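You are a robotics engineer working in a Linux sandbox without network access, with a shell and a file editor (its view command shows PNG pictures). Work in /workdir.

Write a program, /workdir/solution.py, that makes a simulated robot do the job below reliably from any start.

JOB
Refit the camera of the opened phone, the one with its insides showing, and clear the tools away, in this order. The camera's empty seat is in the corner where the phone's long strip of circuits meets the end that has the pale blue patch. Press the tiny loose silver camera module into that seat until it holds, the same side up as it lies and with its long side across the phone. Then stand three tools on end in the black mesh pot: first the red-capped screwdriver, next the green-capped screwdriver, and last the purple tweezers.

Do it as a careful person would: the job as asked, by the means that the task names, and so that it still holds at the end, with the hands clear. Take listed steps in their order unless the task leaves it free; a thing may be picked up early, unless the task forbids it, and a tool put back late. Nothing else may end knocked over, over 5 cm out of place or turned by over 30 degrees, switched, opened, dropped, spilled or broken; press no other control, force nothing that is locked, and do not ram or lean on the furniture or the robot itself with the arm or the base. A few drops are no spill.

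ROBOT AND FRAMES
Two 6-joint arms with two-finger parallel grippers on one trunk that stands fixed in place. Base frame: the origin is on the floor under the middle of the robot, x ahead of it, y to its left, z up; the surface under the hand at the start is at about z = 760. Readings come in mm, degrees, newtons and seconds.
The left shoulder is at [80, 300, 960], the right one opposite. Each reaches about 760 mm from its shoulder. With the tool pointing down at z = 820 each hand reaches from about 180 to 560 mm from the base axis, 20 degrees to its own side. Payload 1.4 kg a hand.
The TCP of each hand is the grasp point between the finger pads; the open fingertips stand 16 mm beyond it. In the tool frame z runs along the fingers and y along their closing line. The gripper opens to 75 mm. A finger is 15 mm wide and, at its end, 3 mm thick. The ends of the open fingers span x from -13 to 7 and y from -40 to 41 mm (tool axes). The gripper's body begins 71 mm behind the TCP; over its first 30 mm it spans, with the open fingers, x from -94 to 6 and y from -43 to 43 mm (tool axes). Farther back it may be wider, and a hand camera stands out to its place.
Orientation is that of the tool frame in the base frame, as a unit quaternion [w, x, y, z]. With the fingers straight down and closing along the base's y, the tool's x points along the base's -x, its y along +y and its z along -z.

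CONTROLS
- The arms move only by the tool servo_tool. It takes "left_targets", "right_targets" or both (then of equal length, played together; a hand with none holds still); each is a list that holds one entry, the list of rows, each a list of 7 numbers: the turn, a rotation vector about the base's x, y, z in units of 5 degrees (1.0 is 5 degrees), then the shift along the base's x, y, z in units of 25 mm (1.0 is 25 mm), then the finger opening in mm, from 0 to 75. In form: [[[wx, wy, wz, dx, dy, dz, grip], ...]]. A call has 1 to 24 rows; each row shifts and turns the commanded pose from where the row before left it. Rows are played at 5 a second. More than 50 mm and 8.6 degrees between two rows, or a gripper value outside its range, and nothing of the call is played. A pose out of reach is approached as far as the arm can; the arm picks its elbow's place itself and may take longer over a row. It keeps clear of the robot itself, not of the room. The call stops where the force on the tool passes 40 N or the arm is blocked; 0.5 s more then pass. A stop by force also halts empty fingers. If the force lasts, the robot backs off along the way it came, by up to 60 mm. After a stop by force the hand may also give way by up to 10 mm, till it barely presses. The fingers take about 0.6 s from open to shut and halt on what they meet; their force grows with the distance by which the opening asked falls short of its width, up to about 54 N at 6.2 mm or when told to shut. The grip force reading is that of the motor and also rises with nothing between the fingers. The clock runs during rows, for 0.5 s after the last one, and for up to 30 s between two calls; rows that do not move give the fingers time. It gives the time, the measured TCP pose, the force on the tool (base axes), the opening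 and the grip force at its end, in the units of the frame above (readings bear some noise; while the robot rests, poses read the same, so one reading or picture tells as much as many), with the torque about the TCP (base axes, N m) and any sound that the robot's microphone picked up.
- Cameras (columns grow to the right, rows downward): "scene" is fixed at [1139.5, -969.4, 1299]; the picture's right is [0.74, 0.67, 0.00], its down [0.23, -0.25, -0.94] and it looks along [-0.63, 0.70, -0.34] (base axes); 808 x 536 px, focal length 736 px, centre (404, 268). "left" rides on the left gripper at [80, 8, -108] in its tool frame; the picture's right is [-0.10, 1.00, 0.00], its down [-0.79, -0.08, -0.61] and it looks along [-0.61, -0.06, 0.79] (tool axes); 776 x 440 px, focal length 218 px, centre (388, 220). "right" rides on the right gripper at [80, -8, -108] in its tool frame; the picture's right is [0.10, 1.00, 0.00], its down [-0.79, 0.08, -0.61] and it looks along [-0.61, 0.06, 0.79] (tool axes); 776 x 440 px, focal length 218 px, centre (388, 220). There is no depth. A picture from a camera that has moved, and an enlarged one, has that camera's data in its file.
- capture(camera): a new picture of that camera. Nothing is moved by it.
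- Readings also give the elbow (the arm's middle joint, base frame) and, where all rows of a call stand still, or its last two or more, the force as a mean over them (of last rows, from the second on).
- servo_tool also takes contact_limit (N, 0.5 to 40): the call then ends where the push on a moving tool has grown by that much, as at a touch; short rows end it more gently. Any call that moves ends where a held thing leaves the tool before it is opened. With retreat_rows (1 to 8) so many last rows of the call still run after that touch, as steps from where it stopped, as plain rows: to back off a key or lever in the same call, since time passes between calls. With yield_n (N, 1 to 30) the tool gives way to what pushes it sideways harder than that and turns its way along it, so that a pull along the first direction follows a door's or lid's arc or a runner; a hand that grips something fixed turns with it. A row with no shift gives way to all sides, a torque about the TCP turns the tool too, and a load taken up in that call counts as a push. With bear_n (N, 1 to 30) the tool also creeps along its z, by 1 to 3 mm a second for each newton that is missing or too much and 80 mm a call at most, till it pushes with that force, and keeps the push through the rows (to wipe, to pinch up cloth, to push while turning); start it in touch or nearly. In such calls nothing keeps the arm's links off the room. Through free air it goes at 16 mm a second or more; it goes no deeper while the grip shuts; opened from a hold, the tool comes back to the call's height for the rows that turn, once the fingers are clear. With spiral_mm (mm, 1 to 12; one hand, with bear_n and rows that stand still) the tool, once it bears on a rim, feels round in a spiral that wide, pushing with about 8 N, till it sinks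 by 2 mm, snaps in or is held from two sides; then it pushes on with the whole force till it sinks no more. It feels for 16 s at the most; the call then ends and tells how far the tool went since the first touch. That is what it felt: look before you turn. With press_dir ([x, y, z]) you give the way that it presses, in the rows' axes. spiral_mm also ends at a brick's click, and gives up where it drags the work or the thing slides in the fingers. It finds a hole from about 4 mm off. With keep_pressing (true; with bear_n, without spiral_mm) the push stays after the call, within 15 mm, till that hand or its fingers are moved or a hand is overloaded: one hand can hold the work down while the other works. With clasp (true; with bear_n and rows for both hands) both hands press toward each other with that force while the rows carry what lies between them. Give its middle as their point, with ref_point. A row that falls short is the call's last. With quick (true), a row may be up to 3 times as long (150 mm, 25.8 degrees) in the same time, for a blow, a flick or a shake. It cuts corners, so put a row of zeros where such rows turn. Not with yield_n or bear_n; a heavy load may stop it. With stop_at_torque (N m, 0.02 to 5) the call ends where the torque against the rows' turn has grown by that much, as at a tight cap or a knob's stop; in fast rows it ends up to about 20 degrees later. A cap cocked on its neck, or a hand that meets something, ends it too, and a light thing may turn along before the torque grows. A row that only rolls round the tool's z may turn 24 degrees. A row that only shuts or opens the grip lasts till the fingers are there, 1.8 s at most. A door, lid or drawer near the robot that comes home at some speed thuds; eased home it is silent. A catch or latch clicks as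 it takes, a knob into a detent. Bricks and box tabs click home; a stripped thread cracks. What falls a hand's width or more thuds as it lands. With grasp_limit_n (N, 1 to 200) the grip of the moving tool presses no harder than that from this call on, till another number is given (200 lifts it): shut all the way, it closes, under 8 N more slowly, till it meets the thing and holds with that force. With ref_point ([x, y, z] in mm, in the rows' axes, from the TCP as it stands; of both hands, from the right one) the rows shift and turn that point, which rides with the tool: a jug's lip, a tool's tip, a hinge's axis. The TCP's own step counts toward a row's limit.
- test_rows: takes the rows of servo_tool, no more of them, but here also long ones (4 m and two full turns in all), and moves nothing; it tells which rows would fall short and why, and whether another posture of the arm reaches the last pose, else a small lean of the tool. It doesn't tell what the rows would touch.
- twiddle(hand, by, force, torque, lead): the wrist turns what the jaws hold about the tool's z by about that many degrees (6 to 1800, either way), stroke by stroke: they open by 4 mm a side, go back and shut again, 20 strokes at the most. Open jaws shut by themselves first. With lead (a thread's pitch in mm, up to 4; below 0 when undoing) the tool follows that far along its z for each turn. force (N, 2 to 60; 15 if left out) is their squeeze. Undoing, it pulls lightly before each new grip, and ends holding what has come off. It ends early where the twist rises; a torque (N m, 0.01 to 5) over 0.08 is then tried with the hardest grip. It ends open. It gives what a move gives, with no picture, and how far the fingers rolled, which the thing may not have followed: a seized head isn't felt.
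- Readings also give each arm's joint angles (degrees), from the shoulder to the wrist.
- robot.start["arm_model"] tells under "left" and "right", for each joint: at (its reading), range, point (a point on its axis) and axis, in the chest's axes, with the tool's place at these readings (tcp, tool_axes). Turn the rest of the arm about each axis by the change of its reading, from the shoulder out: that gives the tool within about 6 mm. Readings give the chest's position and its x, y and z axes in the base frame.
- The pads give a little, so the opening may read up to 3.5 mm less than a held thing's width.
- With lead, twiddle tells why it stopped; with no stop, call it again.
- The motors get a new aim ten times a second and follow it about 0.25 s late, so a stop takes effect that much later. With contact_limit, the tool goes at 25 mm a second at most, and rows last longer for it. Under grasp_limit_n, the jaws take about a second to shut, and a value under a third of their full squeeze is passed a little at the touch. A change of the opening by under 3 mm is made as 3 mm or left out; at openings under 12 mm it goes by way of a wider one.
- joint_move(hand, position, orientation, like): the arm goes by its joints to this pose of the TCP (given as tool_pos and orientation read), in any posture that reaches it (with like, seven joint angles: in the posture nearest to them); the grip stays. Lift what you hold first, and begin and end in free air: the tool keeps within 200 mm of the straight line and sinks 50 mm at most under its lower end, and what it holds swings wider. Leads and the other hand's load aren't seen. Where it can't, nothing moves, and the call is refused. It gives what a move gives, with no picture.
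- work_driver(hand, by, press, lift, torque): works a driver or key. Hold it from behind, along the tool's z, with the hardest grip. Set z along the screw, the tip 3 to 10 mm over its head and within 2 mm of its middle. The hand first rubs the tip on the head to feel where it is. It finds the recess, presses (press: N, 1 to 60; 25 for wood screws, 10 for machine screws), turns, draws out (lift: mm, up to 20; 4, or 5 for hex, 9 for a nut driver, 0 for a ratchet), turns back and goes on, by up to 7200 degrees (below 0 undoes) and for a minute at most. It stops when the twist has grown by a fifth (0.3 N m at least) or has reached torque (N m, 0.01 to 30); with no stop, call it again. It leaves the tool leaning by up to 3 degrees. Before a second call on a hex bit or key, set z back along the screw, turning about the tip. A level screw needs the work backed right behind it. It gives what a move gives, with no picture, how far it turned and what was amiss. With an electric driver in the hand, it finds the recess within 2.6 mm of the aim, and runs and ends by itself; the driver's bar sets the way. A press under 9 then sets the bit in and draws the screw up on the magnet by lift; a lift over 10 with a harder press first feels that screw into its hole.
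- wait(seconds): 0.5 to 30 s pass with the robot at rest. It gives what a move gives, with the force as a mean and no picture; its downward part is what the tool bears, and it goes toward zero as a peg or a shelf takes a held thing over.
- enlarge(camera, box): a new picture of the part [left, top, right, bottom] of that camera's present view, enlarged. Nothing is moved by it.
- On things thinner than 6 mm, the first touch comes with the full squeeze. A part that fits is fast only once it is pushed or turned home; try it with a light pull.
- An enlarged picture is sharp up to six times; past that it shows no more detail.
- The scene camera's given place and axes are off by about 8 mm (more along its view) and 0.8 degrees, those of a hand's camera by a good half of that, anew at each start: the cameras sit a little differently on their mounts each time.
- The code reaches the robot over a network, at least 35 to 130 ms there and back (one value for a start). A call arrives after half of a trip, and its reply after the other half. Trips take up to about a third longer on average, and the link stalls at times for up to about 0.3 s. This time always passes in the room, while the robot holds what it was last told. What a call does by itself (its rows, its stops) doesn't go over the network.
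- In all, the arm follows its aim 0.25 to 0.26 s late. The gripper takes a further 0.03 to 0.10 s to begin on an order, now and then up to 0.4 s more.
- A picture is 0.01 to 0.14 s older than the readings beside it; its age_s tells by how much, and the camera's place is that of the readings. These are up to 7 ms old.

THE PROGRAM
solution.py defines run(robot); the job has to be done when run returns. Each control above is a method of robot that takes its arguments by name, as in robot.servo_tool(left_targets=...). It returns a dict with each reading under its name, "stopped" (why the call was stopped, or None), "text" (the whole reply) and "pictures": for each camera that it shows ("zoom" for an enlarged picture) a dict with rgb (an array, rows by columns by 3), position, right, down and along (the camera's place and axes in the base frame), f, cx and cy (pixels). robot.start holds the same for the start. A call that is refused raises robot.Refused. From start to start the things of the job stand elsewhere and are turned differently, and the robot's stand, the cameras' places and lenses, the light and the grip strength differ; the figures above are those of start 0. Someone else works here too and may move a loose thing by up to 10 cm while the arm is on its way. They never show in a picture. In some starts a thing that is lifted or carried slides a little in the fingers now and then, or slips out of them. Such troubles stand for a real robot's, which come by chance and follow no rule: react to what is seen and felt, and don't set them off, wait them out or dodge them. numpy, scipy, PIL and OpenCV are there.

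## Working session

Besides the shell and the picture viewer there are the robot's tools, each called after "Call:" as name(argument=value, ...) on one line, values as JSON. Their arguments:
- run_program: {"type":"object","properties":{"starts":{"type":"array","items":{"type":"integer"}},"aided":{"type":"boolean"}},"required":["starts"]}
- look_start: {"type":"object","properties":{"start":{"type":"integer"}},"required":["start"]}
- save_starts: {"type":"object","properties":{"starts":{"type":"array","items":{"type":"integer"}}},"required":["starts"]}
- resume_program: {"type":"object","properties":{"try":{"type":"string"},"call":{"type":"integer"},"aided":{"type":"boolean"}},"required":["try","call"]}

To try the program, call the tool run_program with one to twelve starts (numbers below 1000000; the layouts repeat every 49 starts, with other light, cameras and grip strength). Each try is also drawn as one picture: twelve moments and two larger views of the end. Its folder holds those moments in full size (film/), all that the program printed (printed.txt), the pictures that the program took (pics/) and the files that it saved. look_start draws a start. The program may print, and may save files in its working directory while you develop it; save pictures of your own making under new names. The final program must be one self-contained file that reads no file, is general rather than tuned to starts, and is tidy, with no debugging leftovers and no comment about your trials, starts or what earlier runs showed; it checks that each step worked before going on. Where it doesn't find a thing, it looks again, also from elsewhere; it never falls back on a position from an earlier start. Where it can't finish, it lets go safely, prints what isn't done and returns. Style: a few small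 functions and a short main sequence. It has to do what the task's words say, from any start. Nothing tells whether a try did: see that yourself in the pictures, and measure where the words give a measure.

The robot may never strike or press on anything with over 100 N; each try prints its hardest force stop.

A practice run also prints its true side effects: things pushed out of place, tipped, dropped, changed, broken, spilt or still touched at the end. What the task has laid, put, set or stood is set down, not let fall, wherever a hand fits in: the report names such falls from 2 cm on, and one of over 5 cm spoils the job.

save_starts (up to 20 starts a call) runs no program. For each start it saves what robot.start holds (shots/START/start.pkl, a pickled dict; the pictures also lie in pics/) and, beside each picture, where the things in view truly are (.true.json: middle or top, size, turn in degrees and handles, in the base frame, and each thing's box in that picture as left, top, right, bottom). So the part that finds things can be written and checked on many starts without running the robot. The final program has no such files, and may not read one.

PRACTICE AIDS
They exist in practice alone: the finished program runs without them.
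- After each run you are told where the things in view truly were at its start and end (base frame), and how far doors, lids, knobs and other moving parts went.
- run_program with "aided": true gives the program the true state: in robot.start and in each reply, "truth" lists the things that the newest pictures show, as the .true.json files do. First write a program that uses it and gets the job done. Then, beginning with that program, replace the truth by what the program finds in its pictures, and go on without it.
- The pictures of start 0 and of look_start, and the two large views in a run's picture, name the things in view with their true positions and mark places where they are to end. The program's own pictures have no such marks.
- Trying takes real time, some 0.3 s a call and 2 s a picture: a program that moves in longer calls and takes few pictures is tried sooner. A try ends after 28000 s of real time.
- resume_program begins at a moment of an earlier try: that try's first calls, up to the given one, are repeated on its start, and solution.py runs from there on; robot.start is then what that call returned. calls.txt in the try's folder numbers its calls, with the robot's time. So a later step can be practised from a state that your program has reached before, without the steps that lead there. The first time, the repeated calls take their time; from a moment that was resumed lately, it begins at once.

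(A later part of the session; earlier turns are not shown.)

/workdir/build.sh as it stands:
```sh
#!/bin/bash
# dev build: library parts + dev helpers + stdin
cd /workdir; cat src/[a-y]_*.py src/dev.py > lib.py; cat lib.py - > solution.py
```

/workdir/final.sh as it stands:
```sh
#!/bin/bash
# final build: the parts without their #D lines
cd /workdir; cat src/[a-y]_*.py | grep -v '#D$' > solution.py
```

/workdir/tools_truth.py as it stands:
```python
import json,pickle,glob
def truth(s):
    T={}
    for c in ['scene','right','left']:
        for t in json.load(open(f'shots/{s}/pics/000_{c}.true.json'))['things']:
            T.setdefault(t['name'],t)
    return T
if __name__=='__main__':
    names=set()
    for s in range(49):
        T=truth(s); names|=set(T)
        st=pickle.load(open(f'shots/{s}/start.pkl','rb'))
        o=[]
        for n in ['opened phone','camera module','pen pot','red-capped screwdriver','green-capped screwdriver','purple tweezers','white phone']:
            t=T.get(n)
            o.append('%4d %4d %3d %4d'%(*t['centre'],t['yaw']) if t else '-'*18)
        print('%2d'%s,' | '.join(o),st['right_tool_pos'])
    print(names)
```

View /workdir/tmp/a.png

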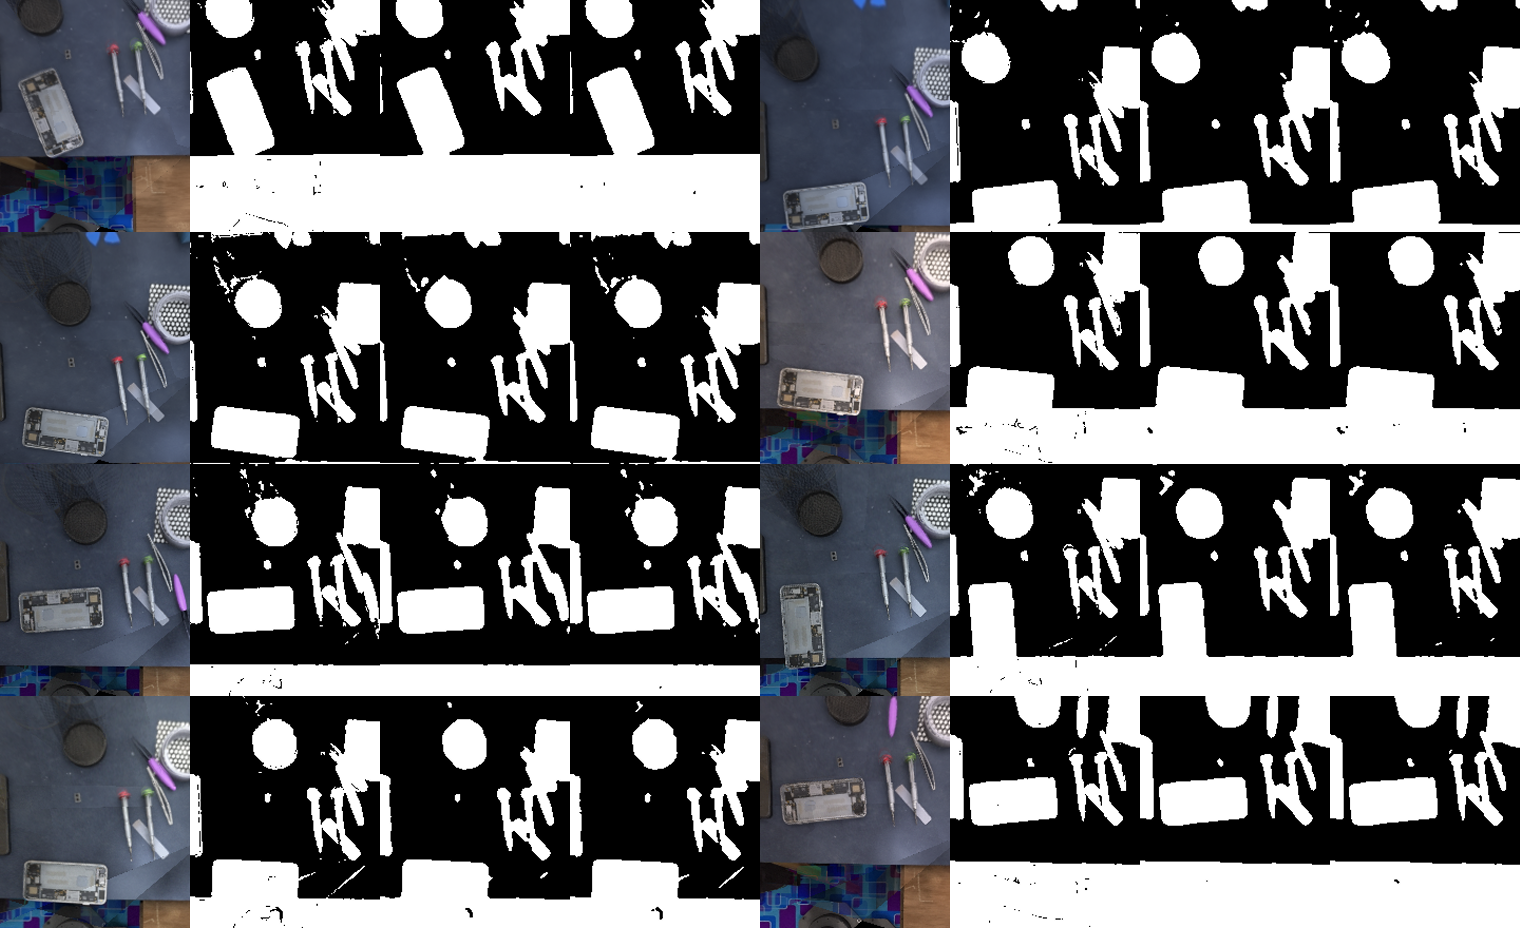

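```bash
cd /workdir && ./build.sh </dev/null && ./final.sh && (python t_plan.py "range(0,49,8)" 2>&1 | cut -c1-200); rm -rf tmp/src_v13; cp -r src tmp/src_v13; cp solution.py tmp/final_v13.py; python -m pyflakes solution.py 2>&1 | head; awk 'length>120' solution.py; grep -n "log(\|dump(" solution.py | grep -v "np.log"; wc -l solution.py
```

```text
0 D(a0 w16 p0 c13)L15/15/15/15s-134 | R(a22 w9 p0 c0)L65/65/65/65s80D(a-30 w9 p0 c0) | D(a-30 w9 p0 c6) UP49 | D(a-30 w15 p0 c7) UP45
8 D(a0 w16 p0 c0)L15/15/15/15s4 | D(a-30 w9 p0 c0) | D(a-30 w9 p0 c0) UP50 | R(a22 w15 p36 c9)L172/165/172/152s60D(a-30 w15 p0 c0) UP50
16 D(a0 w16 p-10 c4)L15/15/15/15s2 | D(a-30 w9 p0 c0) | D(a-30 w9 p0 c0) | R(a22 w15 p0 c4)L65/65/65/65s60D(a-30 w15 p0 c0)
24 D(a0 w16 p0 c0)L15/15/15/15s-17 | D(a-30 w9 p0 c1) | D(a-30 w9 p0 c0) | R(a22 w15 p30 c8)L65/65/65/65s60D(a-30 w15 p0 c0)
32 R(a0 w10 p36 c20)L15/15/15/15s-80D(a0 w10 p0 c0)L15/15/15/15s-12 | D(a-30 w9 p10 c12) | D(a-30 w9 p0 c0) UP49 | R(a22 w15 p30 c8)L65/65/65/65s60D(a-30 w15 p0 c0)
40 D(a0 w16 p0 c0)L15/15/15/15s-69 | D(a-30 w9 p10 c4) | D(a-30 w9 p0 c1) | D(a-30 w15 p0 c2)
48 D(a0 w16 p0 c1)L15/15/15/15s57 | D(a-30 w9 p0 c2) | D(a-30 w9 p0 c0) | D(a-30 w15 p0 c0)
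python3.13: No module named pyflakes
1184 solution.py
```

Call:
run_program(starts=[362,363,364,365,366,367,368,369,370,371,372,373])

```text
start 362: the program ran to its end; ended at 607 s after 423 calls; force stops 0; side effects: none; picture: runs/062_start362/film.png
truly, at the start (base frame, mm): opened phone middle [379.0, -128.0, 763.0], turned 171.0 degrees; red-capped screwdriver middle [428.0, -267.0, 766.0], turned 87.0 degrees; pen pot middle [580.0, -165.0, 809.0], turned 95.0 degrees; green-capped screwdriver middle [432.0, -310.0, 766.0], turned 87.0 degrees; purple tweezers middle [553.0, -313.0, 766.0], turned 39.0 degrees; steel pry card middle [413.0, -310.0, 760.0], turned -138.0 degrees; green swivel cap middle [493.0, -302.0, 770.0], turned to -2.9 degrees (shut 0.0, open 360.0); red swivel cap middle [489.0, -259.0, 770.0], turned to -2.9 degrees (shut 0.0, open 360.0); heating plate switch middle [413.0, -418.0, 780.0], turned to -11.0 degrees (shut -11.0, open 11.0); steel tweezers leg middle [498.0, -329.0, 763.0], turned to -0.0 degrees (shut 0.0, open 1.0); steel tweezers middle [493.0, -325.0, 763.0], turned -154.0 degrees; purple tweezers leg middle [549.0, -313.0, 766.0], turned to -0.0 degrees (shut 0.0, open 1.0); camera module middle [490.0, -170.0, 761.0], turned -82.0 degrees; tape roll middle [566.0, -370.0, 770.0], turned -160.0 degrees; bubble wrap middle [582.0, -366.0, 761.0], its own corners [[533.0, -314.0, 761.0], [527.0, -410.0, 761.0], [631.0, -418.0, 761.0], [637.0, -322.0, 761.0]], 100% lying open; screen heating plate middle [511.0, -494.0, 771.0], turned -93.0 degrees
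truly, at the end (base frame, mm): opened phone middle [379.0, -128.0, 763.0], turned 171.0 degrees; red-capped screwdriver middle [587.0, -165.0, 813.0], turned -69.0 degrees; pen pot middle [580.0, -165.0, 809.0], turned 95.0 degrees; green-capped screwdriver middle [578.0, -171.0, 813.0], turned -37.0 degrees; purple tweezers middle [568.0, -155.0, 819.0], turned -124.0 degrees; steel pry card middle [413.0, -310.0, 760.0], turned -138.0 degrees; heating plate switch middle [413.0, -418.0, 780.0], turned to -11.0 degrees (shut -11.0, open 11.0); opened phone side key middle [413.0, -171.0, 764.0], slid to -0.0 (shut 0.0, open 1.0); steel tweezers leg middle [498.0, -329.0, 763.0], turned to -0.0 degrees (shut 0.0, open 1.0); steel tweezers middle [493.0, -325.0, 763.0], turned -154.0 degrees; camera module middle [444.0, -157.0, 763.0], turned 170.0 degrees; white phone middle [456.0, 79.0, 765.0], turned -85.0 degrees; yellowed phone case middle [456.0, 79.0, 765.0], turned -85.0 degrees; tape roll middle [566.0, -370.0, 770.0], turned -160.0 degrees; purple tweezers leg middle [569.0, -156.0, 822.0], turned to -0.0 degrees (shut 0.0, open 1.0); green swivel cap middle [611.0, -184.0, 865.0], turned to -21.0 degrees (shut 0.0, open 360.0)
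truly, parts that move: green swivel cap turns from 0 (shut) to 360 (open) degrees: -2.9 at the start, -30.2 to 6.3 on the way, -21 at the end; red swivel cap turns from 0 (shut) to 360 (open) degrees: -2.9 at the start, -6 to 9.9 on the way, -6 at the end; heating plate switch turns from -11 (shut) to 11 (open) degrees: -11 at the start, -11 to -11 on the way, -11 at the end; steel tweezers leg turns from 0 (shut) to 1 (open) degrees: -0 at the start, -0 to -0 on the way, -0 at the end; purple tweezers leg turns from 0 (shut) to 1 (open) degrees: -0 at the start, -0 to 1.1 on the way, -0 at the end; heating plate dial turns from 0 (shut) to 240 (open) degrees: 0 at the start, 0 to 0 on the way, 0 at the end; opened phone side key slides from 0 (shut) to 1 (open) mm: -0 at the start, -0 to -0 on the way, -0 at the end; cracked black phone side key slides from 0 (shut) to 1 (open) mm: -0 at the start, -0 to -0 on the way, -0 at the end
The job is done.

start 363: the program ran to its end; ended at 719 s after 531 calls; force stops 0; side effects: none; picture: runs/062_start363/film.png
truly, at the start (base frame, mm): opened phone middle [362.0, -238.0, 763.0], turned -1.0 degrees; red-capped screwdriver middle [428.0, -317.0, 766.0], turned 87.0 degrees; pen pot middle [589.0, -294.0, 809.0], turned 23.0 degrees; green-capped screwdriver middle [432.0, -360.0, 766.0], turned 87.0 degrees; purple tweezers middle [403.0, -412.0, 764.0], turned 176.0 degrees; steel pry card middle [413.0, -360.0, 760.0], turned -138.0 degrees; red swivel cap middle [489.0, -309.0, 770.0], turned to -2.9 degrees (shut 0.0, open 360.0); green swivel cap middle [493.0, -352.0, 770.0], turned to -2.9 degrees (shut 0.0, open 360.0); purple tweezers leg middle [405.0, -415.0, 764.0],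 turned to -0.0 degrees (shut 0.0, open 1.0); camera module middle [490.0, -220.0, 761.0], turned -82.0 degrees; steel tweezers leg middle [498.0, -379.0, 763.0], turned to -0.0 degrees (shut 0.0, open 1.0); steel tweezers middle [493.0, -375.0, 763.0], turned -154.0 degrees; heating plate switch middle [413.0, -468.0, 780.0], turned to -11.0 degrees (shut -11.0, open 11.0); tape roll middle [566.0, -420.0, 770.0], turned -160.0 degrees; bubble wrap middle [582.0, -416.0, 761.0], its own corners [[533.0, -364.0, 761.0], [527.0, -460.0, 761.0], [630.0, -468.0, 761.0], [637.0, -372.0, 761.0]], 100% lying open; cracked black phone middle [455.0, -54.0, 764.0], turned -88.0 degrees
truly, at the end (base frame, mm): opened phone middle [362.0, -237.0, 763.0], turned -2.0 degrees; red-capped screwdriver middle [593.0, -291.0, 814.0], turned -17.0 degrees; pen pot middle [590.0, -294.0, 809.0], turned 23.0 degrees; green-capped screwdriver middle [586.0, -305.0, 813.0], turned 68.0 degrees; purple tweezers middle [586.0, -295.0, 819.0], turned 167.0 degrees; steel pry card middle [413.0, -365.0, 760.0], turned -138.0 degrees; camera module middle [294.0, -217.0, 763.0], turned -179.0 degrees; steel tweezers leg middle [498.0, -379.0, 763.0], turned to -0.0 degrees (shut 0.0, open 1.0); steel tweezers middle [493.0, -375.0, 763.0], turned -154.0 degrees; purple tweezers leg middle [588.0, -298.0, 821.0], turned to -0.0 degrees (shut 0.0, open 1.0); heating plate switch middle [413.0, -468.0, 780.0], turned to -11.0 degrees (shut -11.0, open 11.0); red swivel cap middle [613.0, -264.0, 867.0], turned to 7.3 degrees (shut 0.0, open 360.0); green swivel cap middle [620.0, -315.0, 864.0], turned to 5.0 degrees (shut 0.0, open 360.0); tape roll middle [566.0, -420.0, 770.0], turned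 -160.0 degrees; bubble wrap middle [582.0, -416.0, 761.0], its own corners [[533.0, -364.0, 761.0], [527.0, -460.0, 761.0], [630.0, -468.0, 761.0], [637.0, -372.0, 761.0]], 100% lying open; white phone middle [456.0, 29.0, 765.0], turned -85.0 degrees
truly, parts that move: red swivel cap turns from 0 (shut) to 360 (open) degrees: -2.9 at the start, -5.7 to 8 on the way, 7.3 at the end; green swivel cap turns from 0 (shut) to 360 (open) degrees: -2.9 at the start, -3 to 5 on the way, 5 at the end; purple tweezers leg turns from 0 (shut) to 1 (open) degrees: -0 at the start, -0 to 0.3 on the way, -0 at the end; steel tweezers leg turns from 0 (shut) to 1 (open) degrees: -0 at the start, -0 to -0 on the way, -0 at the end; heating plate switch turns from -11 (shut) to 11 (open) degrees: -11 at the start, -11 to -11 on the way, -11 at the end; heating plate dial turns from 0 (shut) to 240 (open) degrees: 0 at the start, 0 to 0 on the way, 0 at the end; white phone side key slides from 0 (shut) to 1 (open) mm: -0 at the start, -0 to -0 on the way, -0 at the end; opened phone side key slides from 0 (shut) to 1 (open) mm: -0 at the start, -0 to -0 on the way, -0 at the end
Trying again: the camera module is not where it should be
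Trying again: stopped in row 1 (right hand): the held thing left the tool
Trying again: stopped in row 6 (right hand): the held thing left the tool
The job is done.

start 364: the program ran to its end; ended at 674 s after 494 calls; force stops 0; side effects: none; picture: runs/062_start364/film.png
truly, at the start (base frame, mm): opened phone middle [352.0, -146.0, 763.0], turned -93.0 degrees; red-capped screwdriver middle [428.0, -267.0, 766.0], turned 87.0 degrees; pen pot middle [566.0, -127.0, 809.0], turned -63.0 degrees; green-capped screwdriver middle [432.0, -310.0, 766.0], turned 87.0 degrees; purple tweezers middle [621.0, -237.0, 764.0], turned 18.0 degrees; steel pry card middle [413.0, -310.0, 760.0], turned -138.0 degrees; green swivel cap middle [493.0, -302.0, 770.0], turned to -2.9 degrees (shut 0.0, open 360.0); red swivel cap middle [489.0, -259.0, 770.0], turned to -2.9 degrees (shut 0.0, open 360.0); heating plate switch middle [413.0, -418.0, 780.0], turned to -11.0 degrees (shut -11.0, open 11.0); steel tweezers leg middle [498.0, -329.0, 763.0], turned to -0.0 degrees (shut 0.0, open 1.0); steel tweezers middle [493.0, -325.0, 763.0], turned -154.0 degrees; camera module middle [490.0, -170.0, 761.0], turned -82.0 degrees; tape roll middle [566.0, -370.0, 770.0], turned -160.0 degrees; bubble wrap middle [582.0, -366.0, 761.0], its own corners [[533.0, -314.0, 761.0], [527.0, -410.0, 761.0], [630.0, -418.0, 761.0], [637.0, -322.0, 761.0]], 100% lying open; screen heating plate middle [511.0, -494.0, 771.0], turned -93.0 degrees; white phone middle [456.0, 79.0, 765.0], turned -85.0 degrees
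truly, at the end (base frame, mm): opened phone middle [352.0, -146.0, 763.0], turned -93.0 degrees; red-capped screwdriver middle [572.0, -128.0, 813.0], turned 105.0 degrees; pen pot middle [566.0, -127.0, 809.0], turned -63.0 degrees; green-capped screwdriver middle [564.0, -139.0, 813.0], turned -34.0 degrees; purple tweezers middle [563.0, -124.0, 819.0], turned -169.0 degrees; steel pry card middle [413.0, -311.0, 760.0], turned -138.0 degrees; heating plate switch middle [413.0, -418.0, 780.0], turned to -11.0 degrees (shut -11.0, open 11.0); steel tweezers leg middle [498.0, -329.0, 763.0], turned to -0.0 degrees (shut 0.0, open 1.0); steel tweezers middle [493.0, -325.0, 763.0], turned -154.0 degrees; white phone middle [456.0, 79.0, 765.0], turned -85.0 degrees; yellowed phone case middle [456.0, 79.0, 765.0], turned -85.0 degrees; tape roll middle [566.0, -370.0, 770.0], turned -160.0 degrees; green swivel cap middle [597.0, -145.0, 865.0], turned to -4.9 degrees (shut 0.0, open 360.0); bubble wrap middle [582.0, -366.0, 761.0], its own corners [[533.0, -314.0, 761.0], [527.0, -410.0, 761.0], [631.0, -418.0, 761.0], [637.0, -322.0, 761.0]], 100% lying open; purple tweezers leg middle [563.0, -121.0, 822.0], turned to -0.0 degrees (shut 0.0, open 1.0); lid middle [580.0, 73.0, 852.0], turned 14.0 degrees
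truly, parts that move: green swivel cap turns from 0 (shut) to 360 (open) degrees: -2.9 at the start, -10.1 to -1.8 on the way, -4.9 at the end; red swivel cap turns from 0 (shut) to 360 (open) degrees: -2.9 at the start, -7.4 to -1 on the way, -7.4 at the end; heating plate switch turns from -11 (shut) to 11 (open) degrees: -11 at the start, -11 to -11 on the way, -11 at the end; steel tweezers leg turns from 0 (shut) to 1 (open) degrees: -0 at the start, -0 to -0 on the way, -0 at the end; heating plate dial turns from 0 (shut) to 240 (open) degrees: 0 at the start, 0 to 0 on the way, 0 at the end; purple tweezers leg turns from 0 (shut) to 1 (open) degrees: -0 at the start, -0 to 1.1 on the way, -0 at the end; opened phone side key slides from 0 (shut) to 1 (open) mm: -0 at the start, -0 to -0 on the way, -0 at the end; cracked black phone side key slides from 0 (shut) to 1 (open) mm: -0 at the start, -0 to -0 on the way, -0 at the end
Trying again: the pair of purple tweezers is not where it should be
Trying again: stopped in row 4 (right hand): the held thing left the tool
Trying again: the pair of purple tweezers is not to be seen
The job is done.

start 365: the program ran to its end; ended at 617 s after 451 calls; force stops 0; side effects: none; picture: runs/062_start365/film.png
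truly, at the start (base frame, mm): opened phone middle [356.0, -114.0, 763.0], turned -176.0 degrees; red-capped screwdriver middle [428.0, -267.0, 766.0], turned 87.0 degrees; pen pot middle [567.0, -146.0, 809.0], turned -166.0 degrees; green-capped screwdriver middle [432.0, -310.0, 766.0], turned 87.0 degrees; purple tweezers middle [553.0, -313.0, 766.0], turned 39.0 degrees; steel pry card middle [413.0, -310.0, 760.0], turned -138.0 degrees; green swivel cap middle [493.0, -302.0, 770.0], turned to -2.9 degrees (shut 0.0, open 360.0); red swivel cap middle [489.0, -259.0, 770.0], turned to -2.9 degrees (shut 0.0, open 360.0); heating plate switch middle [413.0, -418.0, 780.0], turned to -11.0 degrees (shut -11.0, open 11.0); steel tweezers leg middle [498.0, -329.0, 763.0], turned to -0.0 degrees (shut 0.0, open 1.0); steel tweezers middle [493.0, -325.0, 763.0], turned -154.0 degrees; opened phone side key middle [399.0, -149.0, 764.0], slid to -0.0 (shut 0.0, open 1.0); purple tweezers leg middle [549.0, -313.0, 766.0], turned to -0.0 degrees (shut 0.0, open 1.0); camera module middle [490.0, -170.0, 761.0], turned -82.0 degrees; tape roll middle [566.0, -370.0, 770.0], turned -160.0 degrees; bubble wrap middle [582.0, -366.0, 761.0], its own corners [[533.0, -314.0, 761.0], [527.0, -410.0, 761.0], [631.0, -418.0, 761.0], [637.0, -322.0, 761.0]], 100% lying open
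truly, at the end (base frame, mm): opened phone middle [356.0, -113.0, 763.0], turned -175.0 degrees; red-capped screwdriver middle [623.0, -130.0, 813.0], turned -101.0 degrees; pen pot middle [614.0, -130.0, 809.0], turned -167.0 degrees; green-capped screwdriver middle [614.0, -142.0, 813.0], turned 120.0 degrees; purple tweezers middle [613.0, -131.0, 818.0], turned -170.0 degrees; steel pry card middle [413.0, -310.0, 760.0], turned -138.0 degrees; heating plate switch middle [413.0, -418.0, 780.0], turned to -11.0 degrees (shut -11.0, open 11.0); steel tweezers leg middle [498.0, -329.0, 763.0], turned to -0.0 degrees (shut 0.0, open 1.0); steel tweezers middle [493.0, -325.0, 763.0], turned -154.0 degrees; camera module middle [426.0, -125.0, 763.0], turned -173.0 degrees; white phone middle [456.0, 79.0, 765.0], turned -85.0 degrees; yellowed phone case middle [456.0, 79.0, 765.0], turned -85.0 degrees; tape roll middle [566.0, -370.0, 770.0], turned -160.0 degrees; bubble wrap middle [582.0, -366.0, 761.0], its own corners [[533.0, -314.0, 761.0], [527.0, -410.0, 761.0], [631.0, -418.0, 761.0], [637.0, -322.0, 761.0]], 100% lying open; heating plate dial middle [414.0, -541.0, 788.0], turned to 0.0 degrees (shut 0.0, open 240.0); lid middle [580.0, 73.0, 852.0], turned 14.0 degrees
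truly, parts that move: green swivel cap turns from 0 (shut) to 360 (open) degrees: -2.9 at the start, -13.6 to -0.1 on the way, -12.5 at the end; red swivel cap turns from 0 (shut) to 360 (open) degrees: -2.9 at the start, -3.4 to 14.9 on the way, 13.9 at the end; heating plate switch turns from -11 (shut) to 11 (open) degrees: -11 at the start, -11 to -11 on the way, -11 at the end; steel tweezers leg turns from 0 (shut) to 1 (open) degrees: -0 at the start, -0 to -0 on the way, -0 at the end; opened phone side key slides from 0 (shut) to 1 (open) mm: -0 at the start, -0 to -0 on the way, -0 at the end; purple tweezers leg turns from 0 (shut) to 1 (open) degrees: -0 at the start, -0 to 1.1 on the way, -0 at the end; heating plate dial turns from 0 (shut) to 240 (open) degrees: 0 at the start, 0 to 0 on the way, 0 at the end; cracked black phone side key slides from 0 (shut) to 1 (open) mm: -0 at the start, -0 to -0 on the way, -0 at the end
Trying again: the pot has been moved
Trying again: stopped in row 8 (right hand): the held thing left the tool
The job is done.

start 366: the program ran to its end; ended at 920 s after 668 calls; force stops 0; side effects: none; picture: runs/062_start366/film.png
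truly, at the start (base frame, mm): opened phone middle [414.0, -142.0, 763.0], turned -83.0 degrees; red-capped screwdriver middle [428.0, -267.0, 766.0], turned 87.0 degrees; pen pot middle [578.0, -200.0, 809.0], turned 71.0 degrees; green-capped screwdriver middle [432.0, -310.0, 766.0], turned 87.0 degrees; purple tweezers middle [553.0, -313.0, 766.0], turned 39.0 degrees; steel pry card middle [413.0, -310.0, 760.0], turned -138.0 degrees; green swivel cap middle [493.0, -302.0, 770.0], turned to -2.9 degrees (shut 0.0, open 360.0); red swivel cap middle [489.0, -259.0, 770.0], turned to -2.9 degrees (shut 0.0, open 360.0); heating plate switch middle [413.0, -418.0, 780.0], turned to -11.0 degrees (shut -11.0, open 11.0); steel tweezers leg middle [498.0, -329.0, 763.0], turned to -0.0 degrees (shut 0.0, open 1.0); steel tweezers middle [493.0, -325.0, 763.0], turned -154.0 degrees; purple tweezers leg middle [549.0, -313.0, 766.0], turned to -0.0 degrees (shut 0.0, open 1.0); camera module middle [490.0, -170.0, 761.0], turned -82.0 degrees; tape roll middle [566.0, -370.0, 770.0], turned -160.0 degrees; bubble wrap middle [582.0, -366.0, 761.0], its own corners [[533.0, -314.0, 761.0], [527.0, -410.0, 761.0], [631.0, -418.0, 761.0], [637.0, -322.0, 761.0]], 100% lying open; screen heating plate middle [511.0, -494.0, 771.0], turned -93.0 degrees
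truly, at the end (base frame, mm): opened phone middle [414.0, -142.0, 763.0], turned -83.0 degrees; red-capped screwdriver middle [588.0, -205.0, 813.0], turned 174.0 degrees; pen pot middle [580.0, -200.0, 809.0], turned 71.0 degrees; green-capped screwdriver middle [579.0, -209.0, 814.0], turned -14.0 degrees; purple tweezers middle [577.0, -196.0, 819.0], turned -180.0 degrees; steel pry card middle [413.0, -310.0, 760.0], turned -138.0 degrees; heating plate switch middle [413.0, -418.0, 780.0], turned to -11.0 degrees (shut -11.0, open 11.0); steel tweezers leg middle [498.0, -328.0, 763.0], turned to -0.0 degrees (shut 0.0, open 1.0); steel tweezers middle [493.0, -324.0, 763.0], turned -151.0 degrees; green swivel cap middle [609.0, -222.0, 867.0], turned to -2.8 degrees (shut 0.0, open 360.0); white phone middle [456.0, 79.0, 765.0], turned -85.0 degrees; purple tweezers leg middle [578.0, -198.0, 822.0], turned to -0.0 degrees (shut 0.0, open 1.0); yellowed phone case middle [456.0, 79.0, 765.0], turned -85.0 degrees; tape roll middle [584.0, -380.0, 779.0], turned -170.0 degrees; red swivel cap middle [607.0, -176.0, 864.0], turned to -30.0 degrees (shut 0.0, open 360.0); heating plate dial middle [414.0, -541.0, 788.0], turned to 0.0 degrees (shut 0.0, open 240.0)
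truly, parts that move: green swivel cap turns from 0 (shut) to 360 (open) degrees: -2.9 at the start, -3 to -0.8 on the way, -2.8 at the end; red swivel cap turns from 0 (shut) to 360 (open) degrees: -2.9 at the start, -30 to 7.9 on the way, -30 at the end; heating plate switch turns from -11 (shut) to 11 (open) degrees: -11 at the start, -11 to -11 on the way, -11 at the end; steel tweezers leg turns from 0 (shut) to 1 (open) degrees: -0 at the start, -0 to -0 on the way, -0 at the end; purple tweezers leg turns from 0 (shut) to 1 (open) degrees: -0 at the start, -0 to 1.1 on the way, -0 at the end; heating plate dial turns from 0 (shut) to 240 (open) degrees: 0 at the start, 0 to 0 on the way, 0 at the end; white phone side key slides from 0 (shut) to 1 (open) mm: -0 at the start, -0 to -0 on the way, -0 at the end; cracked black phone side key slides from 0 (shut) to 1 (open) mm: -0 at the start, -0 to -0 on the way, -0 at the end
Trying again: stopped in row 2 (right hand): the held thing left the tool
Trying again: the pair of purple tweezers is not to be seen
Trying again: the pair of purple tweezers is not to be seen
Trying again: the pair of purple tweezers is not to be seen
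Trying again: the pair of purple tweezers is not to be seen
Trying again: the pair of purple tweezers is not to be seen
Trying again: the pair of purple tweezers is not to be seen
Trying again: the pair of purple tweezers is not to be seen
Trying again: the pair of purple tweezers is not to be seen
Trying again: the pair of purple tweezers is not to be seen
Trying again: stopped in row 5 (right hand): the held thing left the tool
The job is done.

start 367: the program ran to its end; ended at 495 s after 337 calls; force stops 0; side effects: none; picture: runs/062_start367/film.png
truly, at the start (base frame, mm): opened phone middle [308.0, -159.0, 763.0], turned 81.0 degrees; red-capped screwdriver middle [378.0, -267.0, 766.0], turned 87.0 degrees; pen pot middle [549.0, -168.0, 809.0], turned -143.0 degrees; green-capped screwdriver middle [382.0, -310.0, 766.0], turned 87.0 degrees; purple tweezers middle [503.0, -313.0, 766.0], turned 39.0 degrees; green swivel cap middle [443.0, -302.0, 770.0], turned to -2.9 degrees (shut 0.0, open 360.0); red swivel cap middle [439.0, -259.0, 770.0], turned to -2.9 degrees (shut 0.0, open 360.0); steel pry card middle [363.0, -310.0, 760.0], turned -138.0 degrees; steel tweezers leg middle [448.0, -329.0, 763.0], turned to -0.0 degrees (shut 0.0, open 1.0); steel tweezers middle [443.0, -325.0, 763.0], turned -154.0 degrees; purple tweezers leg middle [499.0, -313.0, 766.0], turned to -0.0 degrees (shut 0.0, open 1.0); heating plate switch middle [363.0, -418.0, 780.0], turned to -11.0 degrees (shut -11.0, open 11.0); tape roll middle [516.0, -370.0, 770.0], turned -160.0 degrees; camera module middle [440.0, -170.0, 761.0], turned -82.0 degrees; bubble wrap middle [532.0, -366.0, 761.0], its own corners [[483.0, -314.0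, 761.0], [477.0, -410.0, 761.0], [581.0, -418.0, 761.0], [587.0, -322.0, 761.0]], 100% lying open; screen heating plate middle [461.0, -494.0, 771.0], turned -93.0 degrees
truly, at the end (base frame, mm): opened phone middle [308.0, -159.0, 763.0], turned 81.0 degrees; red-capped screwdriver middle [549.0, -166.0, 813.0], turned -106.0 degrees; pen pot middle [550.0, -167.0, 809.0], turned -143.0 degrees; green-capped screwdriver middle [572.0, -177.0, 821.0], turned -10.0 degrees; purple tweezers middle [551.0, -178.0, 819.0], turned -164.0 degrees; steel pry card middle [363.0, -311.0, 760.0], turned -138.0 degrees; steel tweezers leg middle [448.0, -329.0, 763.0], turned to -0.0 degrees (shut 0.0, open 1.0); steel tweezers middle [443.0, -325.0, 763.0], turned -154.0 degrees; heating plate switch middle [363.0, -418.0, 780.0], turned to -11.0 degrees (shut -11.0, open 11.0); tape roll middle [516.0, -370.0, 770.0], turned -160.0 degrees; camera module middle [279.0, -224.0, 763.0], turned -99.0 degrees; green swivel cap middle [584.0, -183.0, 882.0], turned to 1.8 degrees (shut 0.0, open 360.0); bubble wrap middle [532.0, -366.0, 761.0], its own corners [[483.0, -314.0, 761.0], [477.0, -410.0, 761.0], [580.0, -418.0, 761.0], [587.0, -322.0, 761.0]], 100% lying open; purple tweezers leg middle [554.0, -180.0, 821.0], turned to -0.0 degrees (shut 0.0, open 1.0); white phone middle [406.0, 79.0, 765.0], turned -85.0 degrees; yellowed phone case middle [406.0, 79.0, 765.0], turned -85.0 degrees
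truly, parts that move: green swivel cap turns from 0 (shut) to 360 (open) degrees: -2.9 at the start, -2.9 to 3.7 on the way, 1.8 at the end; red swivel cap turns from 0 (shut) to 360 (open) degrees: -2.9 at the start, -2.9 to 23.2 on the way, 22.7 at the end; steel tweezers leg turns from 0 (shut) to 1 (open) degrees: -0 at the start, -0 to -0 on the way, -0 at the end; purple tweezers leg turns from 0 (shut) to 1 (open) degrees: -0 at the start, -0 to 1.1 on the way, -0 at the end; heating plate switch turns from -11 (shut) to 11 (open) degrees: -11 at the start, -11 to -11 on the way, -11 at the end; heating plate dial turns from 0 (shut) to 240 (open) degrees: 0 at the start, 0 to 0 on the way, 0 at the end; opened phone side key slides from 0 (shut) to 1 (open) mm: -0 at the start, -0 to -0 on the way, -0 at the end; cracked black phone side key slides from 0 (shut) to 1 (open) mm: -0 at the start, -0 to -0 on the way, -0 at the end
The job is done.

start 368: the program ran to its end; ended at 539 s after 399 calls; force stops 0; side effects: none; picture: runs/062_start368/film.png
truly, at the start (base frame, mm): opened phone middle [403.0, -159.0, 763.0], turned 94.0 degrees; red-capped screwdriver middle [428.0, -267.0, 766.0], turned 87.0 degrees; pen pot middle [579.0, -113.0, 809.0], turned 53.0 degrees; green-capped screwdriver middle [432.0, -310.0, 766.0], turned 87.0 degrees; purple tweezers middle [553.0, -313.0, 766.0], turned 39.0 degrees; steel pry card middle [413.0, -310.0, 760.0], turned -138.0 degrees; green swivel cap middle [493.0, -302.0, 770.0], turned to -2.9 degrees (shut 0.0, open 360.0); red swivel cap middle [489.0, -259.0, 770.0], turned to -2.9 degrees (shut 0.0, open 360.0); heating plate switch middle [413.0, -418.0, 780.0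], turned to -11.0 degrees (shut -11.0, open 11.0); opened phone side key middle [368.0, -202.0, 764.0], slid to -0.0 (shut 0.0, open 1.0); steel tweezers leg middle [498.0, -329.0, 763.0], turned to -0.0 degrees (shut 0.0, open 1.0); steel tweezers middle [493.0, -325.0, 763.0], turned -154.0 degrees; purple tweezers leg middle [549.0, -313.0, 766.0], turned to -0.0 degrees (shut 0.0, open 1.0); camera module middle [490.0, -170.0, 761.0], turned -82.0 degrees; tape roll middle [566.0, -370.0, 770.0], turned -160.0 degrees; bubble wrap middle [582.0, -366.0, 761.0], its own corners [[533.0, -314.0, 761.0], [527.0, -410.0, 761.0], [631.0, -418.0, 761.0], [637.0, -322.0, 761.0]], 100% lying open
truly, at the end (base frame, mm): opened phone middle [403.0, -159.0, 763.0], turned 94.0 degrees; red-capped screwdriver middle [533.0, -101.0, 813.0], turned -105.0 degrees; pen pot middle [523.0, -102.0, 809.0], turned 52.0 degrees; green-capped screwdriver middle [525.0, -113.0, 813.0], turned -11.0 degrees; purple tweezers middle [523.0, -102.0, 818.0], turned -165.0 degrees; steel pry card middle [413.0, -308.0, 760.0], turned -138.0 degrees; camera module middle [390.0, -229.0, 763.0], turned -84.0 degrees; heating plate switch middle [413.0, -418.0, 780.0], turned to -11.0 degrees (shut -11.0, open 11.0); steel tweezers leg middle [498.0, -329.0, 763.0], turned to -0.0 degrees (shut 0.0, open 1.0); steel tweezers middle [493.0, -325.0, 763.0], turned -154.0 degrees; white phone middle [456.0, 79.0, 765.0], turned -85.0 degrees; yellowed phone case middle [456.0, 79.0, 765.0], turned -85.0 degrees; tape roll middle [566.0, -370.0, 770.0], turned -160.0 degrees; purple tweezers leg middle [526.0, -104.0, 820.0], turned to -0.0 degrees (shut 0.0, open 1.0); green swivel cap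 middle [560.0, -106.0, 864.0], turned to -8.6 degrees (shut 0.0, open 360.0); bubble wrap middle [582.0, -366.0, 761.0], its own corners [[533.0, -314.0, 761.0], [527.0, -410.0, 761.0], [631.0, -418.0, 761.0], [637.0, -322.0, 761.0]], 100% lying open
truly, parts that move: green swivel cap turns from 0 (shut) to 360 (open) degrees: -2.9 at the start, -8.6 to -2.9 on the way, -8.6 at the end; red swivel cap turns from 0 (shut) to 360 (open) degrees: -2.9 at the start, -2.9 to 75.9 on the way, 72.6 at the end; heating plate switch turns from -11 (shut) to 11 (open) degrees: -11 at the start, -11 to -11 on the way, -11 at the end; opened phone side key slides from 0 (shut) to 1 (open) mm: -0 at the start, -0 to -0 on the way, -0 at the end; steel tweezers leg turns from 0 (shut) to 1 (open) degrees: -0 at the start, -0 to -0 on the way, -0 at the end; purple tweezers leg turns from 0 (shut) to 1 (open) degrees: -0 at the start, -0 to 1.1 on the way, -0 at the end; heating plate dial turns from 0 (shut) to 240 (open) degrees: 0 at the start, 0 to 0 on the way, 0 at the end; cracked black phone side key slides from 0 (shut) to 1 (open) mm: -0 at the start, -0 to -0 on the way, -0 at the end
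Trying again: stopped in row 6 (right hand): the held thing left the tool
The job is done.

start 369: the program ran to its end; ended at 493 s after 353 calls; force stops 0; side effects: none; picture: runs/062_start369/film.png
truly, at the start (base frame, mm): opened phone middle [340.0, -200.0, 763.0], turned -106.0 degrees; red-capped screwdriver middle [428.0, -317.0, 766.0], turned 87.0 degrees; pen pot middle [591.0, -166.0, 809.0], turned 36.0 degrees; green-capped screwdriver middle [432.0, -360.0, 766.0], turned 87.0 degrees; purple tweezers middle [553.0, -363.0, 766.0], turned 39.0 degrees; steel pry card middle [413.0, -360.0, 760.0], turned -138.0 degrees; red swivel cap middle [489.0, -309.0, 770.0], turned to -2.9 degrees (shut 0.0, open 360.0); green swivel cap middle [493.0, -352.0, 770.0], turned to -2.9 degrees (shut 0.0, open 360.0); camera module middle [490.0, -220.0, 761.0], turned -82.0 degrees; steel tweezers leg middle [498.0, -379.0, 763.0], turned to -0.0 degrees (shut 0.0, open 1.0); steel tweezers middle [493.0, -375.0, 763.0], turned -154.0 degrees; heating plate switch middle [413.0, -468.0, 780.0], turned to -11.0 degrees (shut -11.0, open 11.0); purple tweezers leg middle [549.0, -363.0, 766.0], turned to -0.0 degrees (shut 0.0, open 1.0); tape roll middle [566.0, -420.0, 770.0], turned -160.0 degrees; bubble wrap middle [582.0, -416.0, 761.0], its own corners [[533.0, -364.0, 761.0], [527.0, -460.0, 761.0], [631.0, -468.0, 761.0], [637.0, -372.0, 761.0]], 100% lying open; cracked black phone middle [455.0, -54.0, 764.0], turned -88.0 degrees
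truly, at the end (base frame, mm): opened phone middle [340.0, -200.0, 763.0], turned -106.0 degrees; red-capped screwdriver middle [597.0, -167.0, 813.0], turned -32.0 degrees; pen pot middle [591.0, -166.0, 809.0], turned 36.0 degrees; green-capped screwdriver middle [588.0, -171.0, 813.0], turned 34.0 degrees; purple tweezers middle [583.0, -166.0, 822.0], turned -167.0 degrees; steel pry card middle [413.0, -360.0, 760.0], turned -138.0 degrees; steel tweezers leg middle [498.0, -379.0, 763.0], turned to -0.0 degrees (shut 0.0, open 1.0); steel tweezers middle [493.0, -375.0, 763.0], turned -153.0 degrees; heating plate switch middle [413.0, -468.0, 780.0], turned to -11.0 degrees (shut -11.0, open 11.0); camera module middle [377.0, -140.0, 763.0], turned -107.0 degrees; green swivel cap middle [615.0, -192.0, 865.0], turned to -6.4 degrees (shut 0.0, open 360.0); purple tweezers leg middle [584.0, -168.0, 825.0], turned to -0.0 degrees (shut 0.0, open 1.0); tape roll middle [566.0, -420.0, 770.0], turned -160.0 degrees; red swivel cap middle [606.0, -133.0, 864.0], turned to 25.9 degrees (shut 0.0, open 360.0); bubble wrap middle [582.0, -416.0, 761.0], its own corners [[533.0, -364.0, 761.0], [527.0, -460.0, 761.0], [630.0, -468.0, 761.0], [637.0, -372.0, 761.0]], 100% lying open; white phone middle [456.0, 29.0, 765.0], turned -85.0 degrees
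truly, parts that move: red swivel cap turns from 0 (shut) to 360 (open) degrees: -2.9 at the start, -2.9 to 26.1 on the way, 25.9 at the end; green swivel cap turns from 0 (shut) to 360 (open) degrees: -2.9 at the start, -7.3 to 0.2 on the way, -6.4 at the end; steel tweezers leg turns from 0 (shut) to 1 (open) degrees: -0 at the start, -0 to -0 on the way, -0 at the end; heating plate switch turns from -11 (shut) to 11 (open) degrees: -11 at the start, -11 to -11 on the way, -11 at the end; purple tweezers leg turns from 0 (shut) to 1 (open) degrees: -0 at the start, -0 to 1.1 on the way, -0 at the end; heating plate dial turns from 0 (shut) to 240 (open) degrees: 0 at the start, 0 to 0 on the way, 0 at the end; white phone side key slides from 0 (shut) to 1 (open) mm: -0 at the start, -0 to -0 on the way, -0 at the end; opened phone side key slides from 0 (shut) to 1 (open) mm: -0 at the start, -0 to -0 on the way, -0 at the end
The job is done.

start 370: the program ran to its end; ended at 517 s after 355 calls; force stops 0; side effects: none; picture: runs/062_start370/film.png
truly, at the start (base frame, mm): opened phone middle [330.0, -158.0, 763.0], turned 161.0 degrees; red-capped screwdriver middle [378.0, -267.0, 766.0], turned 87.0 degrees; pen pot middle [528.0, -129.0, 809.0], turned -173.0 degrees; green-capped screwdriver middle [382.0, -310.0, 766.0], turned 87.0 degrees; purple tweezers middle [503.0, -313.0, 766.0], turned 39.0 degrees; green swivel cap middle [443.0, -302.0, 770.0], turned to -2.9 degrees (shut 0.0, open 360.0); red swivel cap middle [439.0, -259.0, 770.0], turned to -2.9 degrees (shut 0.0, open 360.0); steel pry card middle [363.0, -310.0, 760.0], turned -138.0 degrees; steel tweezers leg middle [448.0, -329.0, 763.0], turned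 to -0.0 degrees (shut 0.0, open 1.0); steel tweezers middle [443.0, -325.0, 763.0], turned -154.0 degrees; purple tweezers leg middle [499.0, -313.0, 766.0], turned to -0.0 degrees (shut 0.0, open 1.0); opened phone side key middle [355.0, -207.0, 764.0], slid to -0.0 (shut 0.0, open 1.0); heating plate switch middle [363.0, -418.0, 780.0], turned to -11.0 degrees (shut -11.0, open 11.0); tape roll middle [516.0, -370.0, 770.0], turned -160.0 degrees; camera module middle [440.0, -170.0, 761.0], turned -82.0 degrees; bubble wrap middle [532.0, -366.0, 761.0], its own corners [[483.0, -314.0, 761.0], [477.0, -410.0, 761.0], [581.0, -418.0, 761.0], [587.0, -322.0, 761.0]], 100% lying open
truly, at the end (base frame, mm): opened phone middle [330.0, -158.0, 763.0], turned 161.0 degrees; red-capped screwdriver middle [534.0, -115.0, 818.0], turned 96.0 degrees; pen pot middle [528.0, -129.0, 809.0], turned -173.0 degrees; green-capped screwdriver middle [529.0, -131.0, 813.0], turned -130.0 degrees; purple tweezers middle [523.0, -133.0, 821.0], turned -154.0 degrees; steel pry card middle [363.0, -310.0, 760.0], turned -138.0 degrees; steel tweezers leg middle [448.0, -329.0, 763.0], turned to -0.0 degrees (shut 0.0, open 1.0); steel tweezers middle [443.0, -325.0, 763.0], turned -154.0 degrees; heating plate switch middle [363.0, -418.0, 780.0], turned to -11.0 degrees (shut -11.0, open 11.0); opened phone side key middle [356.0, -207.0, 764.0], slid to -0.0 (shut 0.0, open 1.0); camera module middle [389.0, -198.0, 763.0], turned -19.0 degrees; tape roll middle [516.0, -370.0, 770.0], turned -160.0 degrees; bubble wrap middle [532.0, -366.0, 761.0], its own corners [[483.0, -314.0, 761.0], [477.0, -410.0, 761.0], [581.0, -418.0, 761.0], [587.0, -322.0, 761.0]], 100% lying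 open; purple tweezers leg middle [526.0, -135.0, 823.0], turned to -0.0 degrees (shut 0.0, open 1.0); white phone middle [406.0, 79.0, 765.0], turned -85.0 degrees; green swivel cap middle [563.0, -137.0, 864.0], turned to 26.1 degrees (shut 0.0, open 360.0)
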